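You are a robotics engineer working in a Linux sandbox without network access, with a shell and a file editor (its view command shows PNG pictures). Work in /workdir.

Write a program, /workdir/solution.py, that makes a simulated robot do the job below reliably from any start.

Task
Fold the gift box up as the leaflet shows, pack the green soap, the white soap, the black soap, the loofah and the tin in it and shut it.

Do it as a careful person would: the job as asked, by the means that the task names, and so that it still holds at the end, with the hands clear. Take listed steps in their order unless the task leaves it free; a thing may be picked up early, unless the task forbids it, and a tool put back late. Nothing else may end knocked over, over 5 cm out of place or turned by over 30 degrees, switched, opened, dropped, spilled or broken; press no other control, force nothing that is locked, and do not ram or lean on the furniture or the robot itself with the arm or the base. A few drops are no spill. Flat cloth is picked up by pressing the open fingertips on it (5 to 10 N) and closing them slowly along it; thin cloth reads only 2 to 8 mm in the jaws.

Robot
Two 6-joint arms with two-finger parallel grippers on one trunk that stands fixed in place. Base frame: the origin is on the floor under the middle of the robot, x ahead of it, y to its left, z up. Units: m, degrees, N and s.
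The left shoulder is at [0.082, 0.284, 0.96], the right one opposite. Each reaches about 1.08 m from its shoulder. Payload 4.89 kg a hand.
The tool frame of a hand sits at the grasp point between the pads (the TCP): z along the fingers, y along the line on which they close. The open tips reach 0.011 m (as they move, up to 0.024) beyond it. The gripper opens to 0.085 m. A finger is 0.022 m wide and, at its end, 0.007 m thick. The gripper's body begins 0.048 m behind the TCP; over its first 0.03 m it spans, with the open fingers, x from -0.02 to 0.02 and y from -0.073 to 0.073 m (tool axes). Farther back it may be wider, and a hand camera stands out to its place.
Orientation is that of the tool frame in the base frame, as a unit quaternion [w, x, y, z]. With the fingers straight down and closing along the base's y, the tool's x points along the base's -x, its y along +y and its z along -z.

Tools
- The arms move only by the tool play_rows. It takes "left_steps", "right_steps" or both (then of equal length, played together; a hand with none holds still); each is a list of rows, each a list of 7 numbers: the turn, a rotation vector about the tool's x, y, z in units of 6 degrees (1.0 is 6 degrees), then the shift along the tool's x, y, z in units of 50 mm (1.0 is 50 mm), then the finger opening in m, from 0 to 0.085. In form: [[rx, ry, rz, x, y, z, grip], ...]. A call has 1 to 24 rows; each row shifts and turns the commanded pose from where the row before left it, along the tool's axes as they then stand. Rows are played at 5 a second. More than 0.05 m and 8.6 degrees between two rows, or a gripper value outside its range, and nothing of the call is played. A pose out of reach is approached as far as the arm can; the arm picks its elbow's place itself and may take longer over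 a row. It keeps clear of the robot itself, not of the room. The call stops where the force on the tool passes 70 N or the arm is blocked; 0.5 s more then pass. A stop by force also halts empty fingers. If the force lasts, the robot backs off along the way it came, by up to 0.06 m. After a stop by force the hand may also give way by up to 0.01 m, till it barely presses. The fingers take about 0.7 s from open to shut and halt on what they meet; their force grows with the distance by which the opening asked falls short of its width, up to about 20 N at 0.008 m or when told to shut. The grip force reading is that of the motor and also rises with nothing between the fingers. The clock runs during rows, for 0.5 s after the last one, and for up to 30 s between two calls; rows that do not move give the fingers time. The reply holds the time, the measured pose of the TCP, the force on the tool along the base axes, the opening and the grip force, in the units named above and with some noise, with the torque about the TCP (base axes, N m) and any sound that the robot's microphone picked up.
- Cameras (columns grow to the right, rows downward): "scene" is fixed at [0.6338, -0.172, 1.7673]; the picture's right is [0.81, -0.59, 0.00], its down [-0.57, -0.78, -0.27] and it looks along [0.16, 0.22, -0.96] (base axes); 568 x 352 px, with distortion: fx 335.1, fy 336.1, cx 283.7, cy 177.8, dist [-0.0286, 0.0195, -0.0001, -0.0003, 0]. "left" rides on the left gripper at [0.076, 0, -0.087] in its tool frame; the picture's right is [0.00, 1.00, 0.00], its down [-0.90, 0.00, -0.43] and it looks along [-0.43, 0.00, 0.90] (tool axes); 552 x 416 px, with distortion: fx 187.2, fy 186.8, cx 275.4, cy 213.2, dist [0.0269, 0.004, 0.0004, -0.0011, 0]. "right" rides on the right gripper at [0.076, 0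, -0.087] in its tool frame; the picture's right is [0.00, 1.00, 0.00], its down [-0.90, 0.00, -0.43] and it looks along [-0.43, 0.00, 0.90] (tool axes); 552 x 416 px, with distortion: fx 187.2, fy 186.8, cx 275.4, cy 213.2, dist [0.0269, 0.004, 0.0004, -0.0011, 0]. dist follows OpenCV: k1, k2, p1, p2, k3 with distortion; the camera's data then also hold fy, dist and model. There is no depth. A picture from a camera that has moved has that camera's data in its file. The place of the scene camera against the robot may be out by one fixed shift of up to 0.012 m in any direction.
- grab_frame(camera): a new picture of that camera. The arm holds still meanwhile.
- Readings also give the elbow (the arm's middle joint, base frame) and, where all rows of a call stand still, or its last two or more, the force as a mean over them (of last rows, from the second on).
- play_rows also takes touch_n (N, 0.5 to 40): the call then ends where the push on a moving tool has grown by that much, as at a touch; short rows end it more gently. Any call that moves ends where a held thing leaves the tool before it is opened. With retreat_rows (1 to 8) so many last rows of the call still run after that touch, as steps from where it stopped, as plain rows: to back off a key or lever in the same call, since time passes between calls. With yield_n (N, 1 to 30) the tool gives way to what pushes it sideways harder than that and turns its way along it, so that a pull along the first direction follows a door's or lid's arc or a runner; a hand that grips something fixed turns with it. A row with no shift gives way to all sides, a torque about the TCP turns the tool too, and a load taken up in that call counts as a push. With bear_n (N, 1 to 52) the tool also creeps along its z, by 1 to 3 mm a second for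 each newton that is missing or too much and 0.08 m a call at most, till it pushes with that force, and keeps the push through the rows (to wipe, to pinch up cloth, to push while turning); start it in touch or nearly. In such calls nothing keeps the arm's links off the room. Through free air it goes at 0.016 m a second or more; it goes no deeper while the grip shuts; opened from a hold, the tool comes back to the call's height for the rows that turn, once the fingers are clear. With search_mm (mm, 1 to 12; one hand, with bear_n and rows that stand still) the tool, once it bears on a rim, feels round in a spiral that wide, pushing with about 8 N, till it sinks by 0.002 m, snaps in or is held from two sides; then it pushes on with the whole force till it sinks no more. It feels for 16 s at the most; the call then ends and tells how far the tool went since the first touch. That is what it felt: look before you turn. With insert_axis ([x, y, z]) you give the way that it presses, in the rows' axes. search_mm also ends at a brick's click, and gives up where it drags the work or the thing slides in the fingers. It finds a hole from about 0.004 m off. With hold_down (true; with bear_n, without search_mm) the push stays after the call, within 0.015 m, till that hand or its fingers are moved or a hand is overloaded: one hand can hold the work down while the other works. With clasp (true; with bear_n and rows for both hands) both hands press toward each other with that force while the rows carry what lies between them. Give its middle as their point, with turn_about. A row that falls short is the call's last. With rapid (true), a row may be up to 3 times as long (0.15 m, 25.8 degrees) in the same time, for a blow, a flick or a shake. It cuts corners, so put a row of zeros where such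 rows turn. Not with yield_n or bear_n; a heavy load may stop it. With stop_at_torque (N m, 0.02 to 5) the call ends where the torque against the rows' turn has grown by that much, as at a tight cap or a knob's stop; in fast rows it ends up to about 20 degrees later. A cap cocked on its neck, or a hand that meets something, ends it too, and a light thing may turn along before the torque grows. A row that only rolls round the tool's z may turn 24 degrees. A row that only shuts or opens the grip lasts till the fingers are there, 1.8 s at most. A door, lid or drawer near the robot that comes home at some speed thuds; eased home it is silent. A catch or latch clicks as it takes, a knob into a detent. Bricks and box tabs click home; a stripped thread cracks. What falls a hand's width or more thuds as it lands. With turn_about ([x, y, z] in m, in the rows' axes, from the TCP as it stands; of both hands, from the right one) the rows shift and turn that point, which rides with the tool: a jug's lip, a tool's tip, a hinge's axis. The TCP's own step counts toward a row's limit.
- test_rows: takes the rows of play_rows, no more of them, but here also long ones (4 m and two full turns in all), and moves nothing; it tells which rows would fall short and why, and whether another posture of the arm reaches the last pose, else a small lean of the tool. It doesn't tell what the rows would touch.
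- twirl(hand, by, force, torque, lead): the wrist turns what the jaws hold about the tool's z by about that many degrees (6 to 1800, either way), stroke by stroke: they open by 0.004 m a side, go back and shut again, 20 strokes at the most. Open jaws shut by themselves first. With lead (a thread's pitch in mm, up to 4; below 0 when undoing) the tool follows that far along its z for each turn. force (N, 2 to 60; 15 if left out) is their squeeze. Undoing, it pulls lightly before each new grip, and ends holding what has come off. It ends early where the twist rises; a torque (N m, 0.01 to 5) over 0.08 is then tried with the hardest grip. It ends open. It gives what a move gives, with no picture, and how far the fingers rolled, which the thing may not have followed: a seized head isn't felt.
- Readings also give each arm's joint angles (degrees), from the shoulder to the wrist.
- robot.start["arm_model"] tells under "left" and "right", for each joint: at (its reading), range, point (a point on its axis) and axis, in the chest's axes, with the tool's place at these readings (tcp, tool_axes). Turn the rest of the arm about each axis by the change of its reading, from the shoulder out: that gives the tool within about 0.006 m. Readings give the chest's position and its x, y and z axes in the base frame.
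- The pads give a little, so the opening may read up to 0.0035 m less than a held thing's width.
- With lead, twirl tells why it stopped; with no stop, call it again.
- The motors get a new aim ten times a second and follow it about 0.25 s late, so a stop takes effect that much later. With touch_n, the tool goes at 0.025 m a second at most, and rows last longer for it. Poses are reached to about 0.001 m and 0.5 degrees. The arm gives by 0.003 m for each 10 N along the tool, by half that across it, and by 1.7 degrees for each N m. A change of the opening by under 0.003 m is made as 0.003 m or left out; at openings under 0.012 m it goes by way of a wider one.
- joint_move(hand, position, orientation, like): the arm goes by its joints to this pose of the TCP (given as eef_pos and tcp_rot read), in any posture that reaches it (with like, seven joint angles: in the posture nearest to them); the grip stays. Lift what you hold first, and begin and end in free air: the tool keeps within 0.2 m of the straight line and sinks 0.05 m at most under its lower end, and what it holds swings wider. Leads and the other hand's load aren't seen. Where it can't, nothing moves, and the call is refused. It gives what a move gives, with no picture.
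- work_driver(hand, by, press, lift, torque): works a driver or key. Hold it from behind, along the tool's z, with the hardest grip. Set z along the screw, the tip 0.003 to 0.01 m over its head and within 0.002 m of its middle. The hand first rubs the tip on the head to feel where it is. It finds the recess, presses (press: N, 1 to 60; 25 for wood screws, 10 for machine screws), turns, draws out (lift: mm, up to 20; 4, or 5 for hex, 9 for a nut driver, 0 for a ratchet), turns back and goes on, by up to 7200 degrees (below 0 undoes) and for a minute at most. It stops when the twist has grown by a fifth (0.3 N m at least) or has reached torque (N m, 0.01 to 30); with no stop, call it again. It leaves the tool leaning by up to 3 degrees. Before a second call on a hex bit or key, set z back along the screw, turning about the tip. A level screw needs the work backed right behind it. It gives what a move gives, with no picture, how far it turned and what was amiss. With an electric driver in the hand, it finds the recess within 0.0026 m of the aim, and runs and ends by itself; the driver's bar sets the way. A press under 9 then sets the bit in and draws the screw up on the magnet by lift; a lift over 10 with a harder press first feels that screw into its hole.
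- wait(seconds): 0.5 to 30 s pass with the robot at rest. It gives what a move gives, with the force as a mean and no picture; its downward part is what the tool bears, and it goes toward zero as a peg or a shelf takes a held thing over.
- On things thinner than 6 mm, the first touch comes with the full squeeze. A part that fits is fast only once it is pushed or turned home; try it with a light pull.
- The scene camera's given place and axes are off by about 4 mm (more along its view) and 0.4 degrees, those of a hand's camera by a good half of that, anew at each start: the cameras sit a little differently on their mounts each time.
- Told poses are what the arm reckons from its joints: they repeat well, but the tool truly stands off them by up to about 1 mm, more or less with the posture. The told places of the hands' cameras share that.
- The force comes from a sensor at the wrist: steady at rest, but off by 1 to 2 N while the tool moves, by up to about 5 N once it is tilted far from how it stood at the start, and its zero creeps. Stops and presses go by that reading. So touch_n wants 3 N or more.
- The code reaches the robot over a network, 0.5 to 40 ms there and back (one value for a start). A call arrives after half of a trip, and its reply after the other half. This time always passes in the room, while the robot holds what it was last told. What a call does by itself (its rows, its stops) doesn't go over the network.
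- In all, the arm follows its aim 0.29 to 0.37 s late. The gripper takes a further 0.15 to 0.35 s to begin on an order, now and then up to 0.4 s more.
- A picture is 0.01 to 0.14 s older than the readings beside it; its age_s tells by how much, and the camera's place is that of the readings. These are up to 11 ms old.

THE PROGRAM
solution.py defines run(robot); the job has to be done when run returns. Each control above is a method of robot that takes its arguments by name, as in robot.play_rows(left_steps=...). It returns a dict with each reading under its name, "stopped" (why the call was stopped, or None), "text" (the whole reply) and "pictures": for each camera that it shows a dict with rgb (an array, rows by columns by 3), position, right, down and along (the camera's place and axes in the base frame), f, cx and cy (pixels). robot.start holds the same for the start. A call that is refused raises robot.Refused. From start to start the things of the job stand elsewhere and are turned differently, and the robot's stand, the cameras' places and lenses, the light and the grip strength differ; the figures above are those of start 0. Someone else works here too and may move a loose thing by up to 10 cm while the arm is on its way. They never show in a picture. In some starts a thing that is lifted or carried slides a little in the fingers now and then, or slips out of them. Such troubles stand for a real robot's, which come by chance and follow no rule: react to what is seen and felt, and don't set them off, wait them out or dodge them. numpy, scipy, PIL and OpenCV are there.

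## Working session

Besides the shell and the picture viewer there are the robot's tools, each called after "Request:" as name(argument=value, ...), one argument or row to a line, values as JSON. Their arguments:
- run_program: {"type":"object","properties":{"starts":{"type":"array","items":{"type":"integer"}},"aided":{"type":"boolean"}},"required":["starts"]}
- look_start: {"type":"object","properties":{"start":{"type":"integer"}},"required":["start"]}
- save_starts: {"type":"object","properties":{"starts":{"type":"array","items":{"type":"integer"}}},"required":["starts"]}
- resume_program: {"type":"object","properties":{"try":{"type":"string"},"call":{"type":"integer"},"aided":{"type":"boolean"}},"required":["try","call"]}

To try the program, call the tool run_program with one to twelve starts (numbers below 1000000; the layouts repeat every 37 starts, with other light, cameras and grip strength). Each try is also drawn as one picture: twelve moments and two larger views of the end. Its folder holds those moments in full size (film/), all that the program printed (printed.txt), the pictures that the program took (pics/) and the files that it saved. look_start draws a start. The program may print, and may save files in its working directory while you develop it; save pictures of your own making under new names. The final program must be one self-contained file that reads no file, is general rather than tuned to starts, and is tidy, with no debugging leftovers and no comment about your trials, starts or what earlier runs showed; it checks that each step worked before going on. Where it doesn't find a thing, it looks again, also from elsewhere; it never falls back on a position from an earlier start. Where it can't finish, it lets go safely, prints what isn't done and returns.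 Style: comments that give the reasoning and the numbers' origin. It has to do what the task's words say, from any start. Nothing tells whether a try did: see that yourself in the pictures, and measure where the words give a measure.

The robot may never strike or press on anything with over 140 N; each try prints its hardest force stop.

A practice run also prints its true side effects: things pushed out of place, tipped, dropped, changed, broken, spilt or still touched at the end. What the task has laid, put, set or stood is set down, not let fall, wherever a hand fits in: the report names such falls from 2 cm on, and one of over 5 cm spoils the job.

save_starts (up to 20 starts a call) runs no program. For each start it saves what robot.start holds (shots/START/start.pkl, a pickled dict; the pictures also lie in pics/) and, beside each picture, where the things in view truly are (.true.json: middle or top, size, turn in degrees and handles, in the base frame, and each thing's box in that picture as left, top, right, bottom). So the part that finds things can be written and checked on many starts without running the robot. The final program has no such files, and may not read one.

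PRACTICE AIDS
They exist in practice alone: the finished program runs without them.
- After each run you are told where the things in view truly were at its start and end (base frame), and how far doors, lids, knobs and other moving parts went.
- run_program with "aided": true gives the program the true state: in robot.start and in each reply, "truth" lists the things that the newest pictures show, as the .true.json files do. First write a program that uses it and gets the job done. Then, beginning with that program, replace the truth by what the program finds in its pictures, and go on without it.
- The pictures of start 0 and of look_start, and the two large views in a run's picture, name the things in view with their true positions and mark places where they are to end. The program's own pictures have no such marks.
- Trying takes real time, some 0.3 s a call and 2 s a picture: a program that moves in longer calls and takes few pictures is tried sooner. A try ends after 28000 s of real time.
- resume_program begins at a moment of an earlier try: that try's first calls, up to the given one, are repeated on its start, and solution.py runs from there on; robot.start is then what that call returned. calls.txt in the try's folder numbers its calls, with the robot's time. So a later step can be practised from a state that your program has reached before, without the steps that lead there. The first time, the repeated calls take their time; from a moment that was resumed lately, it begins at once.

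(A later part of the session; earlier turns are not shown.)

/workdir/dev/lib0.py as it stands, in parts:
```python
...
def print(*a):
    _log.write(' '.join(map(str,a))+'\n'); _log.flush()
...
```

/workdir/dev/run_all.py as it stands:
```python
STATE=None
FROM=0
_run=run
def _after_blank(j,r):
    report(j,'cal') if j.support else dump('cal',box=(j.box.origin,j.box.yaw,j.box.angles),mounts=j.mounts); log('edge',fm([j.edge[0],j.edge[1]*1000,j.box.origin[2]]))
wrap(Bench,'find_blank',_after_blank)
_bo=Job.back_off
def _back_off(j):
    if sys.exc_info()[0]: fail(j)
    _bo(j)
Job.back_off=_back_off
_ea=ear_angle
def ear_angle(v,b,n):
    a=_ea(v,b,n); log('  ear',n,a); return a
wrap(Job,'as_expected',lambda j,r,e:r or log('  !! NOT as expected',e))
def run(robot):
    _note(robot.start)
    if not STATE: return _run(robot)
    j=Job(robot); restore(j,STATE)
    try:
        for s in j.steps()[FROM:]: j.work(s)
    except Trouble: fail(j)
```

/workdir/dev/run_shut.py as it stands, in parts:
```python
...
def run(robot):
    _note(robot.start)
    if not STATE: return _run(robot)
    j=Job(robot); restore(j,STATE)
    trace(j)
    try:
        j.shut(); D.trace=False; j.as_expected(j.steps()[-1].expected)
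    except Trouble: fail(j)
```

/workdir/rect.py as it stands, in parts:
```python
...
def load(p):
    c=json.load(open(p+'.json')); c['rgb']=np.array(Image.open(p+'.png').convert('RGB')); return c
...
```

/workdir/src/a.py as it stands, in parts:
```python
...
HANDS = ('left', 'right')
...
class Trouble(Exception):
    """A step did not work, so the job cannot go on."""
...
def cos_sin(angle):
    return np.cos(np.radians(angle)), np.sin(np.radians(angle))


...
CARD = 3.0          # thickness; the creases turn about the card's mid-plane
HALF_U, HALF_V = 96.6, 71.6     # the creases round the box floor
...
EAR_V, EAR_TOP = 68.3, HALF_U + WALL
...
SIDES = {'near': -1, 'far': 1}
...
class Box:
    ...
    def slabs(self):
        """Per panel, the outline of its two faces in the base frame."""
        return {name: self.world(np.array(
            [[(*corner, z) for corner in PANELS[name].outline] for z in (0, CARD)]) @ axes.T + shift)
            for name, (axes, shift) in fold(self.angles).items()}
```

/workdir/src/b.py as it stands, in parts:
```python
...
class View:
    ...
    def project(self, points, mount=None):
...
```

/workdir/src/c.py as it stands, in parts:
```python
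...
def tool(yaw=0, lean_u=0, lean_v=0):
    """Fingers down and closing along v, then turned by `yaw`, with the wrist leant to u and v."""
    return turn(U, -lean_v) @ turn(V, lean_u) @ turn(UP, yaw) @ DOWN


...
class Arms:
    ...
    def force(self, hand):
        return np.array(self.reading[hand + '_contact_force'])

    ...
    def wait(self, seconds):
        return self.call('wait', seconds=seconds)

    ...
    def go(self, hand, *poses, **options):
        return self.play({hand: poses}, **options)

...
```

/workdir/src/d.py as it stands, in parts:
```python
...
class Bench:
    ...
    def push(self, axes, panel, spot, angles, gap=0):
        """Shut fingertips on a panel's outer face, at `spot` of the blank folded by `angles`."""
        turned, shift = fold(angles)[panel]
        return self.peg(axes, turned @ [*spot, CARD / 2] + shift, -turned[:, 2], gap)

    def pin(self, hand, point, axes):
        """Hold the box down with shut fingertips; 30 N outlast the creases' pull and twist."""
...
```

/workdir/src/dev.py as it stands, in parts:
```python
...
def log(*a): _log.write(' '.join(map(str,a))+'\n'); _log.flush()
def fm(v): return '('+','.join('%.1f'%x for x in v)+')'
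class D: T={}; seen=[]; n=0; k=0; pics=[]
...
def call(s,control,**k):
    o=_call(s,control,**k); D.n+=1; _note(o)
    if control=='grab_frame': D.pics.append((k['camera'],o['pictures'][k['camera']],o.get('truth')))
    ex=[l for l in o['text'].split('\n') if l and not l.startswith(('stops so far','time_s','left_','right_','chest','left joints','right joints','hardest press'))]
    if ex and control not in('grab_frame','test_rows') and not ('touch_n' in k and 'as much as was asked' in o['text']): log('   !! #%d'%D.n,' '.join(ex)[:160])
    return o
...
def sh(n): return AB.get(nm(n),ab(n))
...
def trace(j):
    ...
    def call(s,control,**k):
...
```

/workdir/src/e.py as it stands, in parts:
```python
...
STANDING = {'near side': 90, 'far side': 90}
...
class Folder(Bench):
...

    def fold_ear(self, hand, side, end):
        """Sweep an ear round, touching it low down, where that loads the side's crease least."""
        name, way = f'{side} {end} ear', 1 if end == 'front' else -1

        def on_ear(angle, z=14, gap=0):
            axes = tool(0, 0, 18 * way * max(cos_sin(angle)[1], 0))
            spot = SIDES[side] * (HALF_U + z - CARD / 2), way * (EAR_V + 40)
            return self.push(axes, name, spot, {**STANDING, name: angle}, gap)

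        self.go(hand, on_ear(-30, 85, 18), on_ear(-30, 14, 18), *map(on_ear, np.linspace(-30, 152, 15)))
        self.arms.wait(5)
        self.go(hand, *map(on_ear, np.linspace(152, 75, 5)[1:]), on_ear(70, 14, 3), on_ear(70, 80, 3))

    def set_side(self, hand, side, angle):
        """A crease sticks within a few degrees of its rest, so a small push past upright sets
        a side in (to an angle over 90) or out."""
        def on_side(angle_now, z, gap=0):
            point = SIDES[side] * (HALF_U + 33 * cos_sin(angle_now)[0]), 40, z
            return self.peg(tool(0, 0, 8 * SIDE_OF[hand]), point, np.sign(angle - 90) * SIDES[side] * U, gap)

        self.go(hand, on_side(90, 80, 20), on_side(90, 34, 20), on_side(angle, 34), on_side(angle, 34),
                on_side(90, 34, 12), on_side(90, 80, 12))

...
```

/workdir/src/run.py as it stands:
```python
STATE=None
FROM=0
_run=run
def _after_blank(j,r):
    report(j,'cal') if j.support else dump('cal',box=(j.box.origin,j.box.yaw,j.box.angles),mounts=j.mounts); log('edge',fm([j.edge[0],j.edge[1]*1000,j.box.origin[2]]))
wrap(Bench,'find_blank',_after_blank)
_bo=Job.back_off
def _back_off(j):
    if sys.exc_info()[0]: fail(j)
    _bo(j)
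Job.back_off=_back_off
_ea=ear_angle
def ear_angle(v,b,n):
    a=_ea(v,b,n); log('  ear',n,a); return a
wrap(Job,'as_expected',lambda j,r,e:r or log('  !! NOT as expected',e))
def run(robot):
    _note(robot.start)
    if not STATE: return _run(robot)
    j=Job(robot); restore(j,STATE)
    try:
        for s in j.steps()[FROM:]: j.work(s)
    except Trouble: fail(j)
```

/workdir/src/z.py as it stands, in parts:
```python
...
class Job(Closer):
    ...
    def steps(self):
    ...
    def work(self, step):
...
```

```bash
cd /workdir; for d in runs/068* runs/063*; do echo "== $(basename $d) $(grep -c 'NOT as' $d/log.txt) $(grep -cE 'pick False' $d/log.txt) $(grep -cE 'fallen' $d/log.txt) $(grep -cE 'laid|slid ' $d/log.txt) $(grep -cE 'thud' $d/log.txt)"; done | tr '\n' ';'; echo; sed -n '/^locate/,$p' runs/068_start28/log.txt | cut -c1-170 | grep -vE "^  (felt|grip)" | head -50; echo; sed -n '1,/^BW/p' runs/068_start33/log.txt | cut -c1-170 | head -40
```

```text
== 068_start27 0 0 0 0 0;== 068_start28 0 3 0 2 0;== 068_start29 0 0 0 0 0;== 068_start30 0 0 0 0 0;== 068_start31 0 0 1 0 0;== 068_start32 0 0 0 0 0;== 068_start33 1 0 0 0 0;== 068_start34 0 1 0 0 0;== 068_start35 0 0 0 0 0;== 068_start36 0 0 0 0 0;== 063_start12 0 1 0 0 0;== 063_start18 2 1 0 0 0;== 063_start19 0 0 0 0 0;== 063_start20 0 0 0 0 0;== 063_start21 0 0 0 0 0;== 063_start22 0 0 0 0 0;== 063_start23 0 1 0 0 0;== 063_start24 0 0 0 0 0;== 063_start25 0 0 0 0 0;== 063_start26 0 0 0 0 0;
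locate #179 t=397 green true=(2.1,231.0,27.0) y-61 tilt0 err=(-0.7,-0.2,-4.0) m=0.79
  pick True (-60.7,0.0,0.0,40.0) 16 green true=(0.1,230.0,27.0) y-61 tilt0 err=(1.3,0.8,-1.8) m=0.79 w=40.0 (0.3,230.1,11.4)
locate #197 t=425 green true=(-49.0,-26.0,21.0) y-90 tilt0 err=(-1.3,0.6,2.0) m=0.77
locate #200 t=430 white true=(81.2,268.9,27.0) y-72 tilt0 err=(-0.5,-0.5,-4.0) m=0.88
  pick True (-71.5,0.0,0.0,40.0) 16 white true=(81.2,267.9,27.0) y-72 tilt0 err=(-0.6,0.5,-0.6) m=0.83 w=40.0 (80.6,267.9,11.3)
locate #218 t=461 white true=(49.0,-26.1,21.0) y-90 tilt0 err=(-0.9,0.5,2.0) m=0.88
locate #221 t=466 black true=(161.2,305.9,27.0) y-60 tilt0 err=(-0.6,0.7,-4.0) m=0.82
  pick True (30.4,0.0,90.0,56.0) 16 black true=(160.2,306.9,27.0) y-59 tilt0 err=(0.4,-0.2,-2.6) m=0.83 w=55.9 (160.7,306.9,10.7)
locate #239 t=499 black true=(-33.0,28.0,21.0) y-180 tilt0 err=(-0.2,-0.7,2.0) m=0.73
locate #242 t=504 loofa true=(91.2,364.9,27.0) y-65 tilt0 err=(-0.7,-0.1,-4.0) m=0.88
  pick True (0.0,0.0,0.0,46.0) 16 loofa true=(91.2,364.9,27.0) y-64 tilt0 err=(-0.5,0.1,0.7) m=0.85 w=37.3 (92.6,364.7,12.1)
   !! #253 stopped in row 18 (left hand): the held thing left the tool; the commanded pose is now the measured one
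look #258 t=530 box=(738.9,9.9) -0.0 err=(-1.1,-0.3) -0.0 sh=0.96 FS=94 NS=92 FW=88/89 BW=40 LID=2/-0 NWG=89/87 FWG=91/88 FL=71/66
locate #262 t=535 loofa true=(-3.9,-29.9,21.0) y-63 tilt0 err=(-1.0,0.3,2.0) m=0.86
  pick False (0.0,0.0,0.0,46.0) 6 loofa true=(-3.9,-29.9,21.0) y-63 tilt0 err=(-0.7,0.3,0.1) m=0.84 w=52.4 (-5.1,-29.8,75.1)
look #273 t=551 box=(739.1,9.9) 0.0 err=(-0.9,-0.3) 0.0 sh=0.96 FS=94 NS=92 FW=88/89 BW=40 LID=2/-0 NWG=89/87 FWG=91/88 FL=71/66
locate #277 t=556 loofa true=(-4.1,-29.9,21.0) y-63 tilt0 err=(-0.9,0.3,2.0) m=0.86
  pick False (-30.0,0.0,0.0,46.0) 16 loofa true=(-4.1,-29.9,21.0) y-63 tilt0 err=(-0.9,0.3,2.0) m=0.86 w=62.4 (-4.6,-30.2,74.6)
look #286 t=570 box=(739.0,9.8) 0.0 err=(-1.0,-0.4) 0.0 sh=0.96 FS=94 NS=92 FW=88/89 BW=40 LID=3/-0 NWG=89/87 FWG=91/88 FL=71/66
locate #290 t=575 loofa true=(-4.0,-29.8,21.0) y-63 tilt0 err=(-0.8,0.3,2.0) m=0.86
  slid #298 loofah (-0.0,-30.0,3.0)
look #301 t=594 box=(740.4,9.7) 0.1 err=(-0.6,0.0) 0.1 sh=0.97 FS=94 NS=92 FW=88/89 BW=39 LID=3/-0 NWG=89/87 FWG=91/88 FL=71/66
locate #305 t=599 loofa true=(-2.5,-29.7,21.0) y-63 tilt0 err=(-0.4,-0.0,2.0) m=0.86
  laid #317 loofah (-30.0,0.0,0.0,46.0) 16
look #320 t=630 box=(740.4,9.6) 0.1 err=(-0.6,-0.1) 0.1 sh=0.95 FS=94 NS=92 FW=88/89 BW=39 LID=4/-0 NWG=89/87 FWG=91/88 FL=71/66
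locate #324 t=635 loofa true=(-2.3,145.4,18.0) y-122 tilt0 err=(-1.2,0.1,5.0) m=0.85
  pick False (0.0,0.0,0.0,46.0) 16 loofa true=(60.7,152.3,18.0) y-119 tilt0 err=(-64.2,-6.9,5.0) m=0.85 w=85.0 (-2.6,145.5,58.6)
look #330 t=643 box=(740.6,9.9) 0.0 err=(-0.4,0.2) 0.0 sh=0.97 FS=94 NS=92 FW=88/89 BW=39 LID=4/-0 NWG=89/87 FWG=90/88 FL=71/66
locate #337 t=652 loofa true=(60.5,152.0,18.0) y-119 tilt0 err=(-1.1,0.2,5.0) m=0.84
  pick True (0.0,0.0,0.0,46.0) 16 loofa true=(60.5,152.0,19.0) y-119 tilt0 err=(-0.7,0.4,-0.2) m=0.84 w=37.3 (60.5,152.1,3.3)
locate #353 t=682 loofa true=(0.4,-29.9,21.0) y-118 tilt0 err=(-0.5,-0.3,2.0) m=0.86
locate #356 t=688 tin true=(-1.4,322.1,27.0) y-65 tilt0 err=(0.2,-0.7,-4.0) m=0.85
  pick True (0.0,0.0,0.0,39.0) 16 tin true=(-1.4,322.1,27.0) y-64 tilt0 err=(-0.1,-0.3,-2.4) m=0.79 w=38.9 (-2.8,321.9,11.8)
locate #374 t=720 tin true=(42.4,26.0,21.0) y-155 tilt0 err=(-0.2,0.2,2.0) m=0.89
look #380 t=729 box=(740.4,9.9) 0.1 err=(-0.6,0.2) 0.1 sh=0.96 FS=94 NS=92 FW=88/89 BW=38 LID=5/-0 NWG=89/87 FWG=90/88 FL=70/66
BW #413 t=790 box=(742.3,12.0) 0.3 err=(0.0,0.3) 0.2 sh=0.95 FS=93/89 NS=90 FW=88/89 BW=89 LID=88/91 NWG=89 FWG=90/88 FL=87/89

edge (626.2,4.0,739.7)
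look #27 t=36 box=(719.7,-63.8) -12.1 err=(-0.2,0.1) -0.1 sh=0.92 
look #35 t=48 box=(697.9,-59.7) -3.6 err=(-0.0,0.6) -0.2 sh=0.91 
look #43 t=59 box=(688.5,-62.3) -1.6 err=(-0.3,0.3) -0.1 sh=0.92 
look #51 t=71 box=(686.3,-59.0) 0.2 err=(0.1,0.5) -0.2 sh=0.93 
FS #66 t=111 box=(686.4,-59.5) 0.1 err=(-0.0,0.9) -0.2 sh=0.91 FS=93
NS #76 t=142 box=(688.7,-59.6) 1.0 err=(0.1,0.8) -0.2 sh=0.93 FS=93 NS=95
  ear near side 92
NBE #89 t=180 box=(689.4,-59.6) 1.0 err=(-0.1,0.8) -0.2 sh=0.92 FS=90 NS=91
  ear near back ear 89
  ear far back ear 89
NFE #107 t=242 box=(703.2,-98.7) -7.9 err=(-0.0,0.5) -0.1 sh=0.77 FS=89 FFE=89/54 NS=91 NFE=89/99
  ear near front ear 107
  !! NOT as expected {'near front ear': 89, 'far front ear': 89}
NFE #122 t=286 box=(703.9,-98.5) -7.6 err=(-0.2,0.5) -0.2 sh=0.93 FS=93 NS=92 NFE=89/99
  ear near front ear 98
  ear far front ear 89
look #130 t=298 box=(686.8,-58.4) -0.2 err=(-0.2,0.6) -0.2 sh=0.90 FS=94 NS=92 NFE=89/99
  grip l 0 -> 24.0 F=18
   !! #156 heard: click, click
FW #162 t=358 box=(688.0,-58.9) 0.2 err=(0.3,0.2) -0.3 sh=0.92 FS=94 NS=95 FW=89/89 WT=88/92 IW=91/87
BW #172 t=383 box=(689.6,-57.7) -1.0 err=(-0.4,0.3) -0.2 sh=0.94 FS=94 NS=96 FW=89/89 WT=88/92 IW=91/87 BW=43/43 LID=0/-0
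```

```bash
cd /workdir && sed -n '/^locate #262/,/^locate #305/p' runs/068_start28/log.txt | cut -c1-150 | grep -E "felt|grip|pick" ; python3 - <<'E'
s=open('dev/run_all.py').read()
s=s.replace("""    try:
        for s in j.steps()[FROM:]: j.work(s)
""","""    trace(j)
    try:
        j.steps()[FROM].action()
""")
open('dev/run_trace.py','w').write(s)
E
cp dev/run_trace.py src/run.py; ./B 068_start33 89 3
```

```text
  felt (-4.9,-29.7,14.5)
  pick False (0.0,0.0,0.0,46.0) 6 loofa true=(-3.9,-29.9,21.0) y-63 tilt0 err=(-0.7,0.3,0.1) m=0.84 w=52.4 (-5.1,-29.8,75.1)
  felt (-4.1,-30.1,20.5)
  pick False (-30.0,0.0,0.0,46.0) 16 loofa true=(-4.1,-29.9,21.0) y-63 tilt0 err=(-0.9,0.3,2.0) m=0.86 w=62.4 (-4.6,-30.2,74.6)
  felt (-5.5,-29.3,22.1)
```

Request:
resume_program(
  try="068_start33",
  call=89,
  aided=true,
)

```text
start 33: the program ran to its end; ended at 221 s after 36 calls; force stops 0; side effects: none; picture: runs/069_start33/film.png
truly, at the start (base frame, m): gift box middle [0.797, -0.054, 0.741], turned 150.0 degrees; green soap middle [0.725, 0.26, 0.758], turned -98.0 degrees; gift box inside top [0.796, -0.056, 0.743], turned 150.0 degrees; white soap middle [0.811, 0.243, 0.758], turned -109.0 degrees; black soap middle [0.897, 0.225, 0.758], turned -97.0 degrees; loofah middle [0.877, 0.314, 0.758], turned -102.0 degrees; tin middle [0.779, 0.334, 0.758], turned -102.0 degrees; gift box right lid wing middle [0.609, -0.159, 0.741], turned to 0.0 degrees (shut 90.0, open 0.0); gift box right back ear middle [0.647, -0.075, 0.741], turned to 0.0 degrees (shut 90.0, open 0.0); gift box lid middle [0.704, -0.212, 0.741], turned to -0.0 degrees (shut 90.0, open 0.0); gift box lid flap middle [0.662, -0.285, 0.741], turned to 0.0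 degrees (shut 90.0, open 0.0); gift box back wall middle [0.75, -0.136, 0.741], turned to -0.0 degrees (shut 90.0, open 0.0); gift box right side middle [0.695, 0.006, 0.741], turned to 0.0 degrees (shut 90.0, open 0.0); gift box left lid wing middle [0.797, -0.27, 0.741], turned to 0.0 degrees (shut 90.0, open 0.0)
truly, at the end (base frame, m): gift box middle [0.69, -0.061, 0.742], turned -179.0 degrees; green soap middle [0.725, 0.26, 0.758], turned -98.0 degrees; gift box inside top [0.69, -0.062, 0.743], turned -179.0 degrees; white soap middle [0.811, 0.243, 0.758], turned -109.0 degrees; black soap middle [0.897, 0.225, 0.758], turned -97.0 degrees; loofah middle [0.877, 0.314, 0.758], turned -102.0 degrees; tin middle [0.779, 0.334, 0.758], turned -102.0 degrees; gift box right back ear middle [0.62, -0.131, 0.764], turned to 89.5 degrees (shut 90.0, open 0.0); gift box back wall middle [0.692, -0.155, 0.742], turned to 0.0 degrees (shut 90.0, open 0.0); gift box left back ear middle [0.762, -0.128, 0.763], turned to 88.9 degrees (shut 90.0, open 0.0); gift box right side middle [0.593, -0.063, 0.764], turned to 89.1 degrees (shut 90.0, open 0.0); gift box left side middle [0.786, -0.058, 0.764], turned to 91.7 degrees (shut 90.0, open 0.0); gift box right front ear middle [0.62, 0.006, 0.764], turned to 89.8 degrees (shut 90.0, open 0.0); gift box left front ear middle [0.756, 0.01, 0.763], turned to 89.0 degrees (shut 90.0, open 0.0); gift box lid middle [0.695, -0.244, 0.741], turned to -0.0 degrees (shut 90.0, open 0.0); gift box front wall middle [0.688, 0.034, 0.741], turned to -0.0 degrees (shut 90.0, open 0.0)
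truly, parts that move: gift box right lid wing turns from 90 (shut) to 0 (open) degrees: 0 at the start, 0 to 0.1 on the way, 0.1 at the end; gift box right back ear turns from 90 (shut) to 0 (open) degrees: 0 at the start, -55.9 to 153 on the way, 89.5 at the end; gift box lid turns from 90 (shut) to 0 (open) degrees: -0 at the start, -0 to -0 on the way, -0 at the end; gift box lid flap turns from 90 (shut) to 0 (open) degrees: 0 at the start, 0 to 0 on the way, 0 at the end; gift box back wall turns from 90 (shut) to 0 (open) degrees: -0 at the start, -0 to 0.1 on the way, 0 at the end; gift box right side turns from 90 (shut) to 0 (open) degrees: 0 at the start, 0 to 153.7 on the way, 89.1 at the end; gift box left lid wing turns from 90 (shut) to 0 (open) degrees: 0 at the start, 0 to 0.1 on the way, 0 at the end; gift box right front ear turns from 90 (shut) to 0 (open) degrees: -0 at the start, -56 to 153.7 on the way, 89.8 at the end
```

```bash
cd /workdir && ./L | cut -c1-200 | head -20
```

```text
== 069_start33
  #92 r (-1.1,-35.3,6.1) F(-0.3,0.2,2.3) box (-0.4,-0.4,1.3) 0 t0 BW=-0 LID=0 FW=0
  #95 r (-0.9,-35.2,4.8) F(-6.1,-0.4,30.1) box (-0.4,-0.4,1.3) 0 t0 BW=0 LID=-0 FW=0
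  #98 l (65.2,37.1,13.3) F(-0.4,0.4,0.6) box (0.6,-0.4,1.3) 0 t0 BW=0 FW=-0
  #101 box (0.6,-0.4,1.3) 0 t0 BW=0 FW=-0
  #104 l (71.0,90.0,78.2) F(0.8,0.5,0.8) box (0.6,-0.4,1.3) 0 t0 BW=0 FW=-0
  #107 l (120.6,40.2,79.4) F(0.2,0.1,0.8) box (0.6,-0.4,1.3) 0 t0 BW=0 FS=92 LID=-0 FW=-0
  #110 l (-65.4,37.7,12.9) F(0.6,1.1,0.7) box (0.6,-0.4,1.3) 0 t0 BW=0 FW=-0 FS=92
  #113 box (0.6,-0.4,1.3) 0 t0 BW=0 FW=-0 FS=92
  #116 l (-72.3,90.8,78.5) F(0.4,0.5,0.8) box (0.6,-0.4,1.3) 0 t0 BW=0 FS=92 FW=-0
  #119 l (-121.8,40.2,79.6) F(0.5,0.5,0.4) box (0.6,-0.4,1.3) 0 t0 BW=0 FS=92 LID=-0 FW=-0
  #122 l (12.3,149.3,159.9) F(0.1,0.5,0.8) box (0.6,-0.4,1.3) 0 t0 BW=0 FS=92 LID=-0 FW=-0
  #125 r (-0.2,-34.5,61.6) F(-0.3,0.5,0.1) box (0.6,-1.4,2.3) 0 t0 BW=0 FS=92 LID=-0 FW=-0
```

```bash
cd /workdir && ls runs/068_start33/film runs/068_start33 | head -50; sed -n 88,108p runs/068_start33/calls.txt | tr '\n' ';'; echo; sed -n 88,104p runs/068_start32/calls.txt | tr '\n' ';'
```

```text
runs/068_start33:
calls.txt
d00_cal.pkl
d01_look.pkl
d02_look.pkl
d03_look.pkl
d04_look.pkl
d05_FS.pkl
d06_NS.pkl
d07_NBE.pkl
d08_NFE.pkl
d09_NFE.pkl
d10_look.pkl
d11_FW.pkl
d12_BW.pkl
d13_NWG.pkl
d14_FWG.pkl
d15_FL.pkl
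d16_look.pkl
d17_look.pkl
d18_BW.pkl
film
film.png
log.txt
pics
printed.txt
solution.py
state.txt

runs/068_start33/film:
00_0s.png
01_30s.png
02_53s.png
03_92s.png
04_121s.png
05_185s.png
06_242s.png
07_341s.png
08_426s.png
09_589s.png
10_690s.png
11_768s.png
88 179.8 s grab_frame;89 179.9 s grab_frame;90 183.1 s play_rows;91 185.3 s play_rows;92 190.2 s play_rows;93 195.7 s wait;94 197.7 s play_rows;95 201.1 s play_rows;96 206.5 s play_rows;97 212.1 s wait;98 214.1 s play_rows;99 216.6 s play_rows;100 218.2 s play_rows;101 220.2 s play_rows;102 222.9 s play_rows;103 223.0 s grab_frame;104 223.0 s grab_frame;105 242.0 s play_rows;106 242.1 s grab_frame;107 242.1 s grab_frame;108 245.3 s play_rows;
88 196.2 s play_rows;89 201.7 s wait;90 203.8 s play_rows;91 206.4 s play_rows;92 208.1 s play_rows;93 210.2 s play_rows;94 213.1 s play_rows;95 213.1 s grab_frame;96 213.2 s grab_frame;97 216.3 s play_rows;98 218.7 s play_rows;99 222.4 s play_rows;100 225.1 s play_rows;101 227.9 s play_rows;102 233.4 s wait;103 237.6 s play_rows;104 240.7 s play_rows;
```

View /workdir/runs/068_start33/film.png

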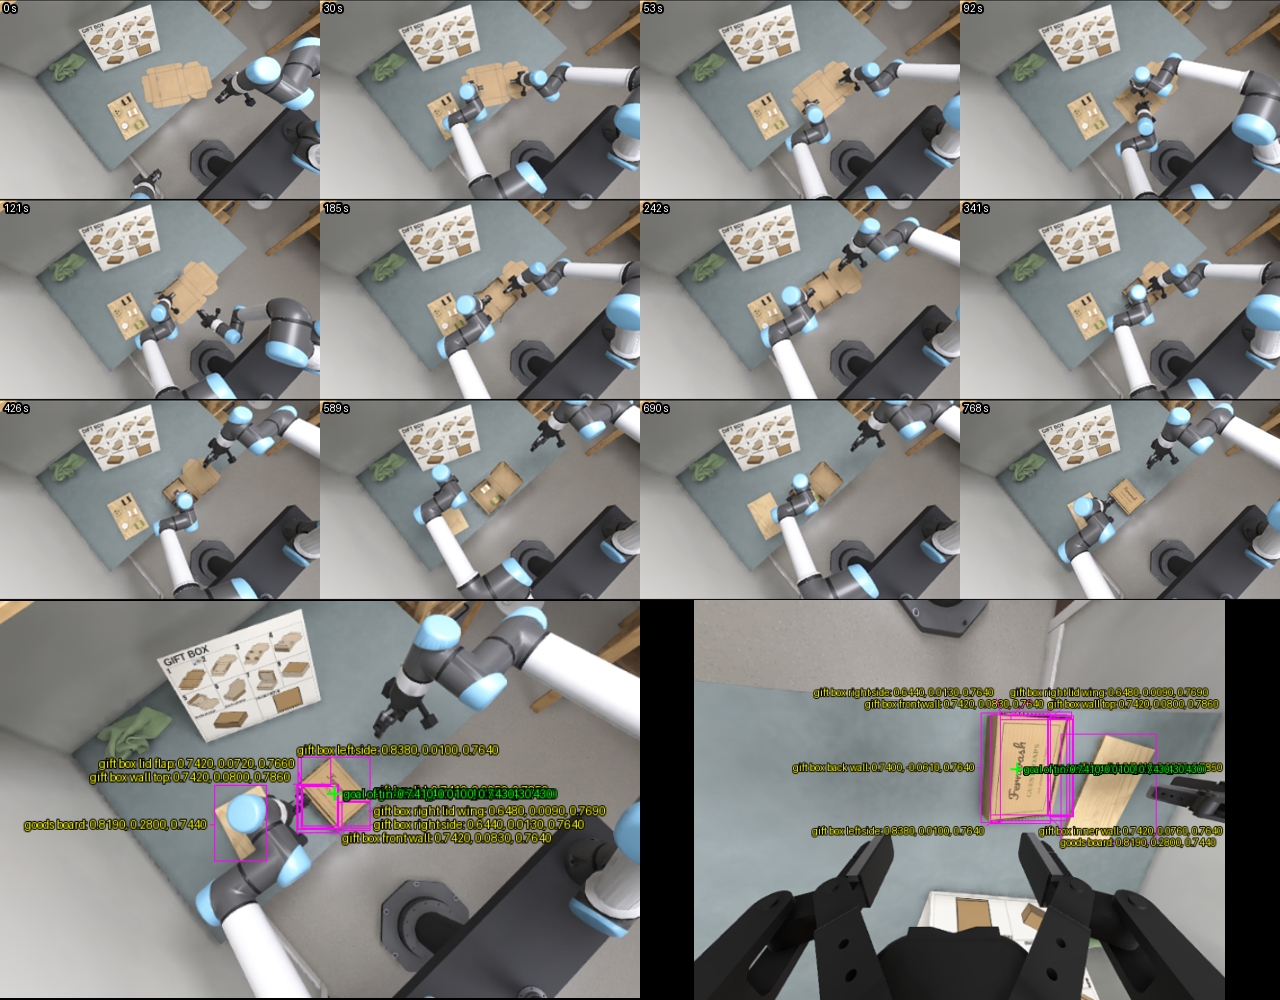

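```bash
cd /workdir && cat > dev/ov.py <<'E'
import sys,pickle,glob,numpy as np,cv2
sys.path.insert(0,'/workdir')
ns={}; exec(open('/workdir/src/a.py').read()+open('/workdir/src/b.py').read(),ns)
d='/workdir/runs/068_start33/'
pic=[p for c,p,t in pickle.load(open(d+'d00_cal.pkl','rb'))['pics'] if c=='scene'][0]
v=ns['View'](pic,'scene',np.zeros(6)); out=[]
for f,b in(('04_121s','d05_FS'),('05_185s','d07_NBE'),('06_242s','d07_NBE')):
    im=cv2.imread(d+'film/'+f+'.png'); s=im.shape[1]/pic['rgb'].shape[1]
    im=cv2.resize(im,None,fx=3/s,fy=3/s,interpolation=cv2.INTER_CUBIC)
    box=ns['Box'](*pickle.load(open(d+b+'.pkl','rb'))['box'])
    for sl in box.slabs().values(): cv2.polylines(im,[np.int32(3*v.project(sl[1]))],True,(0,0,255),1)
    h,w=im.shape[:2]; out.append(im[int(.2*h):int(.75*h),int(.42*w):int(.76*w)])
cv2.imwrite('/workdir/pics/a.png',np.hstack(out))
E
python3 dev/ov.py
```

```text
(no output)
```

View /workdir/pics/a.png

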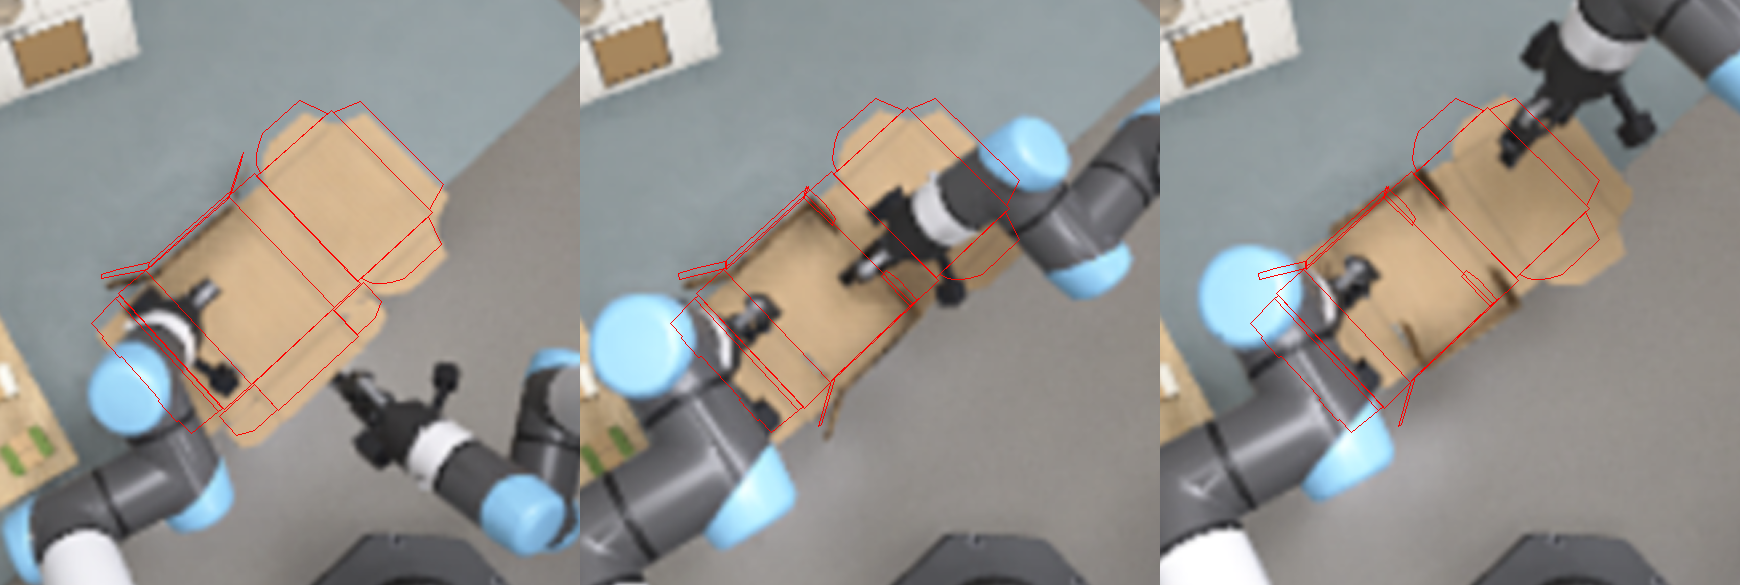

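```bash
cd /workdir && cat > solution.py <<'E'
def run(robot):
    s=robot.start
    print({k:s[k] for k in s if 'force' in k or 'eef' in k}, s['text'][:300])
E
```

```text
(no output)
```

Request:
resume_program(
  try="068_start33",
  call=92,
  aided=true,
)

```text
start 33: the program ran to its end; ended at 190 s after 0 calls; force stops 0; side effects: gift box is still touched; gift box left front ear is still touched; picture: runs/070_start33/film.png
truly, at the start (base frame, m): gift box middle [0.797, -0.054, 0.741], turned 150.0 degrees; green soap middle [0.725, 0.26, 0.758], turned -98.0 degrees; gift box inside top [0.796, -0.056, 0.743], turned 150.0 degrees; white soap middle [0.811, 0.243, 0.758], turned -109.0 degrees; black soap middle [0.897, 0.225, 0.758], turned -97.0 degrees; loofah middle [0.877, 0.314, 0.758], turned -102.0 degrees; tin middle [0.779, 0.334, 0.758], turned -102.0 degrees; gift box right lid wing middle [0.609, -0.159, 0.741], turned to 0.0 degrees (shut 90.0, open 0.0); gift box right back ear middle [0.647, -0.075, 0.741], turned to 0.0 degrees (shut 90.0, open 0.0); gift box lid middle [0.704, -0.212, 0.741], turned to -0.0 degrees (shut 90.0, open 0.0); gift box lid flap middle [0.662, -0.285, 0.741], turned to 0.0 degrees (shut 90.0, open 0.0); gift box back wall middle [0.75, -0.136, 0.741], turned to -0.0 degrees (shut 90.0, open 0.0); gift box right side middle [0.695, 0.006, 0.741], turned to 0.0 degrees (shut 90.0, open 0.0); gift box left lid wing middle [0.797, -0.27, 0.741], turned to 0.0 degrees (shut 90.0, open 0.0)
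truly, at the end (base frame, m): gift box middle [0.697, -0.083, 0.741], turned 167.0 degrees; green soap middle [0.725, 0.26, 0.758], turned -98.0 degrees; gift box inside top [0.697, -0.084, 0.743], turned 167.0 degrees; white soap middle [0.811, 0.243, 0.758], turned -109.0 degrees; black soap middle [0.897, 0.225, 0.758], turned -97.0 degrees; loofah middle [0.877, 0.314, 0.758], turned -102.0 degrees; tin middle [0.779, 0.334, 0.758], turned -102.0 degrees; gift box left front ear middle [0.777, -0.033, 0.763], turned to 94.1 degrees (shut 90.0, open 0.0); gift box front wall middle [0.718, 0.009, 0.742], turned to 0.0 degrees (shut 90.0, open 0.0); gift box back wall middle [0.676, -0.174, 0.742], turned to 0.0 degrees (shut 90.0, open 0.0); gift box wall top middle [0.724, 0.035, 0.742], turned to 0.1 degrees (shut 90.0, open 0.0); gift box right back ear middle [0.612, -0.133, 0.765], turned to 89.3 degrees (shut 90.0, open 0.0); gift box left back ear middle [0.75, -0.165, 0.763], turned to 88.9 degrees (shut 90.0, open 0.0); gift box inner wall middle [0.73, 0.059, 0.742], turned to -0.0 degrees (shut 90.0, open 0.0); gift box left side middle [0.79, -0.104, 0.764], turned to 92.2 degrees (shut 90.0, open 0.0); gift box right side middle [0.602, -0.061, 0.764], turned to 87.4 degrees (shut 90.0, open 0.0)
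truly, parts that move: gift box right lid wing turns from 90 (shut) to 0 (open) degrees: 0 at the start, 0 to 0 on the way, 0 at the end; gift box right back ear turns from 90 (shut) to 0 (open) degrees: 0 at the start, 0 to 89.5 on the way, 89.3 at the end; gift box lid turns from 90 (shut) to 0 (open) degrees: -0 at the start, -0 to -0 on the way, -0 at the end; gift box lid flap turns from 90 (shut) to 0 (open) degrees: 0 at the start, 0 to 0 on the way, 0 at the end; gift box back wall turns from 90 (shut) to 0 (open) degrees: -0 at the start, -0 to -0 on the way, 0 at the end; gift box right side turns from 90 (shut) to 0 (open) degrees: 0 at the start, 0 to 87.4 on the way, 87.4 at the end; gift box left lid wing turns from 90 (shut) to 0 (open) degrees: 0 at the start, 0 to 0 on the way, 0 at the end; gift box inner wall turns from 90 (shut) to 0 (open) degrees: 0 at the start, 0 to 0 on the way, -0 at the end
{'left_eef_pos': [0.7547, -0.0115, 0.779], 'left_contact_force': [0.5, 17.9, 4.5], 'left_grasp_force': 18.1, 'right_eef_pos': [0.6883, -0.112, 0.765], 'right_contact_force': [-0.5, -14.2, 28.1], 'right_grasp_force': 18.6} time_s: 190.2
left_eef_pos: [0.7547, -0.0115, 0.779]
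left_tcp_rot: [0.002, -0.012, 0.998, -0.065]
left_contact_force: [0.5, 17.9, 4.5]
left_moment: [0.15, 0.01, -0.11]
left_grip_width: 0.0
left_grasp_force: 18.1
left_joint angles: [20.3, 54.9, 0.0, 64.3, 122.0, 83.0, 21.9]
left_elbow: [0.3839, 0.293
```

```bash
cd /workdir && python3 - <<'E'
s=open('dev/run_all.py').read()
s=s.replace("""    try:
        for s in j.steps()[FROM:]: j.work(s)
""","""    def T():
        T={}
        for c in HANDS: T.update({t['name'].replace('gift box ',''):t for t in j.arms.call('grab_frame',camera=c)['truth']})
        return 'FS=%s ear=%s yaw=%s'%(T.get('left side',{}).get('now'),T.get('left front ear',{}).get('now'),T.get('gift box',{}).get('yaw'))
    def on_ear(angle, z=14, gap=0):
        axes = tool(0, 0, 18 * max(cos_sin(angle)[1], 0))
        return j.push(axes,'far front ear',((HALF_U + z - CARD / 2), (EAR_V + 40)), {**STANDING, 'far front ear': angle}, gap)
    try:
        j.pin('right', [0, -35, CARD], tool(0, -10, -30))
        for k,(pre,rise) in enumerate(((0,0),(93,0),(93,1),(95,0),(95,1),(97,0),(97,1),(97,0),(97,1))):
            if pre: j.set_side('left','far',pre)
            z=lambda a: np.interp(a,[70,105,130],[8,17,14]) if rise else 14
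            j.go('left',on_ear(-30,85,18),on_ear(-30,14,18),on_ear(-30,z(0))); t0=T()
            j.go('left',*(on_ear(a,z(a)) for a in (-17,-4,9,22,35,48,61,74,87,100,103)))
            log(pre,rise,t0,'->',T(),fm(j.arms.force('left')))
            j.go('left',on_ear(80),on_ear(60,14,3),on_ear(60,80,3))
""")
open('src/run.py','w').write(s)
E
./B 068_start33 89 3
```

```text
(no output)
```

Request:
resume_program(
  try="068_start33",
  call=89,
  aided=true,
)

```text
start 33: the program ran to its end; ended at 262 s after 73 calls; force stops 0; side effects: gift box is still touched; picture: runs/071_start33/film.png
truly, at the start (base frame, m): gift box middle [0.797, -0.054, 0.741], turned 150.0 degrees; green soap middle [0.725, 0.26, 0.758], turned -98.0 degrees; gift box inside top [0.796, -0.056, 0.743], turned 150.0 degrees; white soap middle [0.811, 0.243, 0.758], turned -109.0 degrees; black soap middle [0.897, 0.225, 0.758], turned -97.0 degrees; loofah middle [0.877, 0.314, 0.758], turned -102.0 degrees; tin middle [0.779, 0.334, 0.758], turned -102.0 degrees; gift box right lid wing middle [0.609, -0.159, 0.741], turned to 0.0 degrees (shut 90.0, open 0.0); gift box right back ear middle [0.647, -0.075, 0.741], turned to 0.0 degrees (shut 90.0, open 0.0); gift box lid middle [0.704, -0.212, 0.741], turned to -0.0 degrees (shut 90.0, open 0.0); gift box lid flap middle [0.662, -0.285, 0.741], turned to 0.0 degrees (shut 90.0, open 0.0); gift box back wall middle [0.75, -0.136, 0.741], turned to -0.0 degrees (shut 90.0, open 0.0); gift box right side middle [0.695, 0.006, 0.741], turned to 0.0 degrees (shut 90.0, open 0.0); gift box left lid wing middle [0.797, -0.27, 0.741], turned to 0.0 degrees (shut 90.0, open 0.0)
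truly, at the end (base frame, m): gift box middle [0.69, -0.06, 0.741], turned -178.0 degrees; green soap middle [0.725, 0.26, 0.758], turned -98.0 degrees; gift box inside top [0.69, -0.062, 0.743], turned -178.0 degrees; white soap middle [0.811, 0.243, 0.758], turned -109.0 degrees; black soap middle [0.897, 0.225, 0.758], turned -97.0 degrees; loofah middle [0.877, 0.314, 0.758], turned -102.0 degrees; tin middle [0.779, 0.334, 0.758], turned -102.0 degrees; gift box back wall middle [0.694, -0.154, 0.742], turned to 0.0 degrees (shut 90.0, open 0.0); gift box right back ear middle [0.621, -0.131, 0.765], turned to 89.5 degrees (shut 90.0, open 0.0); gift box left back ear middle [0.765, -0.126, 0.765], turned to 88.9 degrees (shut 90.0, open 0.0); gift box left front ear middle [0.759, 0.024, 0.765], turned to 63.2 degrees (shut 90.0, open 0.0); gift box right side middle [0.593, -0.064, 0.764], turned to 87.3 degrees (shut 90.0, open 0.0); gift box left side middle [0.788, -0.056, 0.764], turned to 87.6 degrees (shut 90.0, open 0.0); gift box front wall middle [0.687, 0.034, 0.741], turned to -0.0 degrees (shut 90.0, open 0.0); gift box wall top middle [0.686, 0.06, 0.742], turned to 0.1 degrees (shut 90.0, open 0.0); gift box inner wall middle [0.685, 0.085, 0.742], turned to -0.0 degrees (shut 90.0, open 0.0)
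truly, parts that move: gift box right lid wing turns from 90 (shut) to 0 (open) degrees: 0 at the start, 0 to 0 on the way, 0 at the end; gift box right back ear turns from 90 (shut) to 0 (open) degrees: 0 at the start, 0 to 89.5 on the way, 89.5 at the end; gift box lid turns from 90 (shut) to 0 (open) degrees: -0 at the start, -0 to -0 on the way, -0 at the end; gift box lid flap turns from 90 (shut) to 0 (open) degrees: 0 at the start, 0 to 0 on the way, 0 at the end; gift box back wall turns from 90 (shut) to 0 (open) degrees: -0 at the start, -0 to -0 on the way, 0 at the end; gift box right side turns from 90 (shut) to 0 (open) degrees: 0 at the start, 0 to 87.4 on the way, 87.3 at the end; gift box left lid wing turns from 90 (shut) to 0 (open) degrees: 0 at the start, 0 to 0 on the way, 0 at the end; gift box inner wall turns from 90 (shut) to 0 (open) degrees: 0 at the start, 0 to 0 on the way, -0 at the end
```

```bash
cd /workdir && ./L | cut -c1-200 | head -20
```

```text
== 071_start33
0 0 FS=87.2 ear=-27.2 yaw=-179.0 -> FS=91.7 ear=110.1 yaw=-179.0 (0.4,1.0,1.5)
93 0 FS=91.6 ear=54.9 yaw=-179.0 -> FS=90.9 ear=108.9 yaw=-179.0 (0.3,0.9,1.1)
93 1 FS=91.6 ear=57.4 yaw=-179.0 -> FS=91.1 ear=109.3 yaw=-179.0 (0.7,1.0,0.9)
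95 0 FS=91.7 ear=59.2 yaw=-178.0 -> FS=91.5 ear=108.8 yaw=-178.0 (0.5,1.3,1.0)
95 1 FS=91.7 ear=60.3 yaw=-178.0 -> FS=91.0 ear=109.2 yaw=-178.0 (0.1,0.8,1.5)
97 0 FS=91.7 ear=61.2 yaw=-178.0 -> FS=91.4 ear=109.6 yaw=-178.0 (0.8,1.3,1.1)
97 1 FS=91.7 ear=61.9 yaw=-178.0 -> FS=90.7 ear=109.2 yaw=-178.0 (0.1,1.1,0.9)
97 0 FS=91.7 ear=62.6 yaw=-178.0 -> FS=91.5 ear=109.0 yaw=-178.0 (0.6,1.1,1.1)
97 1 FS=91.7 ear=62.9 yaw=-178.0 -> FS=91.1 ear=109.7 yaw=-178.0 (0.3,1.1,1.1)
```

```bash
cd /workdir && python3 - <<'E'
s=open('src/e.py').read()
i=s.index('    def fold_ear'); k=s.index('    def set_side')
s=s[:i]+'''    def fold_ear(self, hand, side, end):
        """Sweep an ear round, touching it low down, where that loads the side's crease least. The
        pad rises as the ear comes square, which keeps its tip out of the tab slots in the floor."""
        name, way = f'{side} {end} ear', 1 if end == 'front' else -1

        def on_ear(angle, above=0, gap=0):
            axes = tool(0, 0, 18 * way * max(cos_sin(angle)[1], 0))
            z = np.interp(angle, [-30, 85, 105, 152], [11, 15, 15, 13]) + above
            spot = SIDES[side] * (HALF_U + z - CARD / 2), way * (EAR_V + 40)
            return self.push(axes, name, spot, {**STANDING, name: angle}, gap)

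        self.go(hand, on_ear(-30, 74, 18), on_ear(-30, 0, 18), *map(on_ear, np.linspace(-30, 152, 15)))
        if np.linalg.norm(self.arms.force(hand)) > 9:       # its crease takes about 2 N
            raise Trouble(f'the {name} caught')
        self.arms.wait(5)
        self.go(hand, *map(on_ear, np.linspace(152, 75, 5)[1:]), on_ear(70, 0, 3), on_ear(70, 66, 3))

'''+s[k:]
open('src/e.py','w').write(s)
s=open('dev/run_all.py').read()
s=s.replace("""    try:
        for s in j.steps()[FROM:]: j.work(s)
""","""    def T():
        T={}
        for c in HANDS: T.update({t['name'].replace('gift box ',''):t for t in j.arms.call('grab_frame',camera=c)['truth']})
        return ' '.join('%s=%s'%(sh(n),T[n]['now']) for n in sorted(T) if 'ear' in n or 'side' in n and 'now' in T[n])
    go=j.go
    def go2(h,*p,**k):
        if len(p)==17:
            go(h,*p[:12]); log('  mid',T(),fm(j.arms.force(h))); go(h,*p[12:]); log('  end',T(),fm(j.arms.force(h)))
        else: return go(h,*p,**k)
    j.go=go2
    try:
        for s in j.steps()[FROM:4]: j.work(s); log(T())
""")
open('src/run.py','w').write(s)
E
./B 068_start33 76 2
```

```text
(no output)
```

Request:
resume_program(
  try="068_start33",
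  call=76,
  aided=true,
)

```text
start 33: the program ran to its end; ended at 227 s after 52 calls; force stops 0; side effects: none; picture: runs/072_start33/film.png
truly, at the start (base frame, m): gift box middle [0.797, -0.054, 0.741], turned 150.0 degrees; green soap middle [0.725, 0.26, 0.758], turned -98.0 degrees; gift box inside top [0.796, -0.056, 0.743], turned 150.0 degrees; white soap middle [0.811, 0.243, 0.758], turned -109.0 degrees; black soap middle [0.897, 0.225, 0.758], turned -97.0 degrees; loofah middle [0.877, 0.314, 0.758], turned -102.0 degrees; tin middle [0.779, 0.334, 0.758], turned -102.0 degrees; gift box right lid wing middle [0.609, -0.159, 0.741], turned to 0.0 degrees (shut 90.0, open 0.0); gift box right back ear middle [0.647, -0.075, 0.741], turned to 0.0 degrees (shut 90.0, open 0.0); gift box lid middle [0.704, -0.212, 0.741], turned to -0.0 degrees (shut 90.0, open 0.0); gift box lid flap middle [0.662, -0.285, 0.741], turned to 0.0 degrees (shut 90.0, open 0.0); gift box back wall middle [0.75, -0.136, 0.741], turned to -0.0 degrees (shut 90.0, open 0.0); gift box right side middle [0.695, 0.006, 0.741], turned to 0.0 degrees (shut 90.0, open 0.0); gift box left lid wing middle [0.797, -0.27, 0.741], turned to 0.0 degrees (shut 90.0, open 0.0)
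truly, at the end (base frame, m): gift box middle [0.69, -0.061, 0.742], turned -179.0 degrees; green soap middle [0.725, 0.26, 0.758], turned -98.0 degrees; gift box inside top [0.691, -0.062, 0.743], turned -179.0 degrees; white soap middle [0.811, 0.243, 0.758], turned -109.0 degrees; black soap middle [0.897, 0.225, 0.758], turned -97.0 degrees; loofah middle [0.877, 0.314, 0.758], turned -102.0 degrees; tin middle [0.779, 0.334, 0.758], turned -102.0 degrees; gift box inner wall middle [0.687, 0.085, 0.742], turned to 0.0 degrees (shut 90.0, open 0.0); gift box lid middle [0.695, -0.244, 0.741], turned to -0.0 degrees (shut 90.0, open 0.0); gift box wall top middle [0.687, 0.06, 0.742], turned to 0.1 degrees (shut 90.0, open 0.0); gift box left front ear middle [0.756, 0.01, 0.763], turned to 89.0 degrees (shut 90.0, open 0.0); gift box back wall middle [0.693, -0.155, 0.742], turned to -0.0 degrees (shut 90.0, open 0.0); gift box front wall middle [0.688, 0.034, 0.742], turned to 0.1 degrees (shut 90.0, open 0.0); gift box left back ear middle [0.763, -0.128, 0.763], turned to 88.4 degrees (shut 90.0, open 0.0); gift box right back ear middle [0.621, -0.131, 0.764], turned to 89.8 degrees (shut 90.0, open 0.0); gift box right front ear middle [0.621, 0.006, 0.764], turned to 90.1 degrees (shut 90.0, open 0.0)
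truly, parts that move: gift box right lid wing turns from 90 (shut) to 0 (open) degrees: 0 at the start, 0 to 0.1 on the way, 0.1 at the end; gift box right back ear turns from 90 (shut) to 0 (open) degrees: 0 at the start, -55.9 to 154 on the way, 89.8 at the end; gift box lid turns from 90 (shut) to 0 (open) degrees: -0 at the start, -0 to -0 on the way, -0 at the end; gift box lid flap turns from 90 (shut) to 0 (open) degrees: 0 at the start, 0 to 0 on the way, 0 at the end; gift box back wall turns from 90 (shut) to 0 (open) degrees: -0 at the start, -0 to 0.1 on the way, -0 at the end; gift box right side turns from 90 (shut) to 0 (open) degrees: 0 at the start, 0 to 153.7 on the way, 89.8 at the end; gift box left lid wing turns from 90 (shut) to 0 (open) degrees: 0 at the start, 0 to 0.1 on the way, 0 at the end; gift box right front ear turns from 90 (shut) to 0 (open) degrees: -0 at the start, -56 to 154.3 on the way, 90.1 at the end
```

```bash
cd /workdir && ./L | cut -c1-200 | head -30
```

```text
== 072_start33
  mid FFE=-30.3 FS=90.9 NBE=95.6 NS=91.3 (-0.8,-1.3,1.1)
  end FFE=-30.3 FS=90.9 NBE=154.0 NFE=-29.2 NS=88.3 (0.6,-0.5,-0.3)
  mid FBE=96.6 FFE=-30.3 FS=92.2 (0.5,-1.0,-0.2)
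  end FBE=152.7 FFE=-30.3 FS=88.1 NBE=89.8 NS=86.5 (-0.7,-0.3,0.1)
NBE #99 t=181 box=(689.3,-59.5) 1.0 err=(-0.2,0.0) -0.2 sh=0.89 FS=90 NS=91
  ear near back ear 89
  ear far back ear 89
FBE=88.4 FFE=-30.3 NBE=89.8
  mid FBE=88.4 FFE=96.8 FS=89.2 NBE=89.8 NS=86.5 (-0.1,0.9,1.5)
  end FBE=88.4 FFE=152.1 FS=85.2 NBE=89.8 NS=86.5 (-0.4,0.5,0.8)
  mid FBE=88.4 FS=91.7 NBE=89.8 NFE=95.2 NS=89.8 (-0.3,1.3,0.9)
  end FBE=88.4 FS=91.7 NBE=89.8 NFE=154.3 NS=88.9 (0.9,1.0,0.5)
NFE #126 t=226 box=(690.3,-60.1) 1.3 err=(0.2,0.4) -0.1 sh=0.93 FS=93 NS=92
  ear near front ear 89
  ear far front ear 89
FBE=88.4 FFE=89.0 NBE=89.8 NFE=90.1
```

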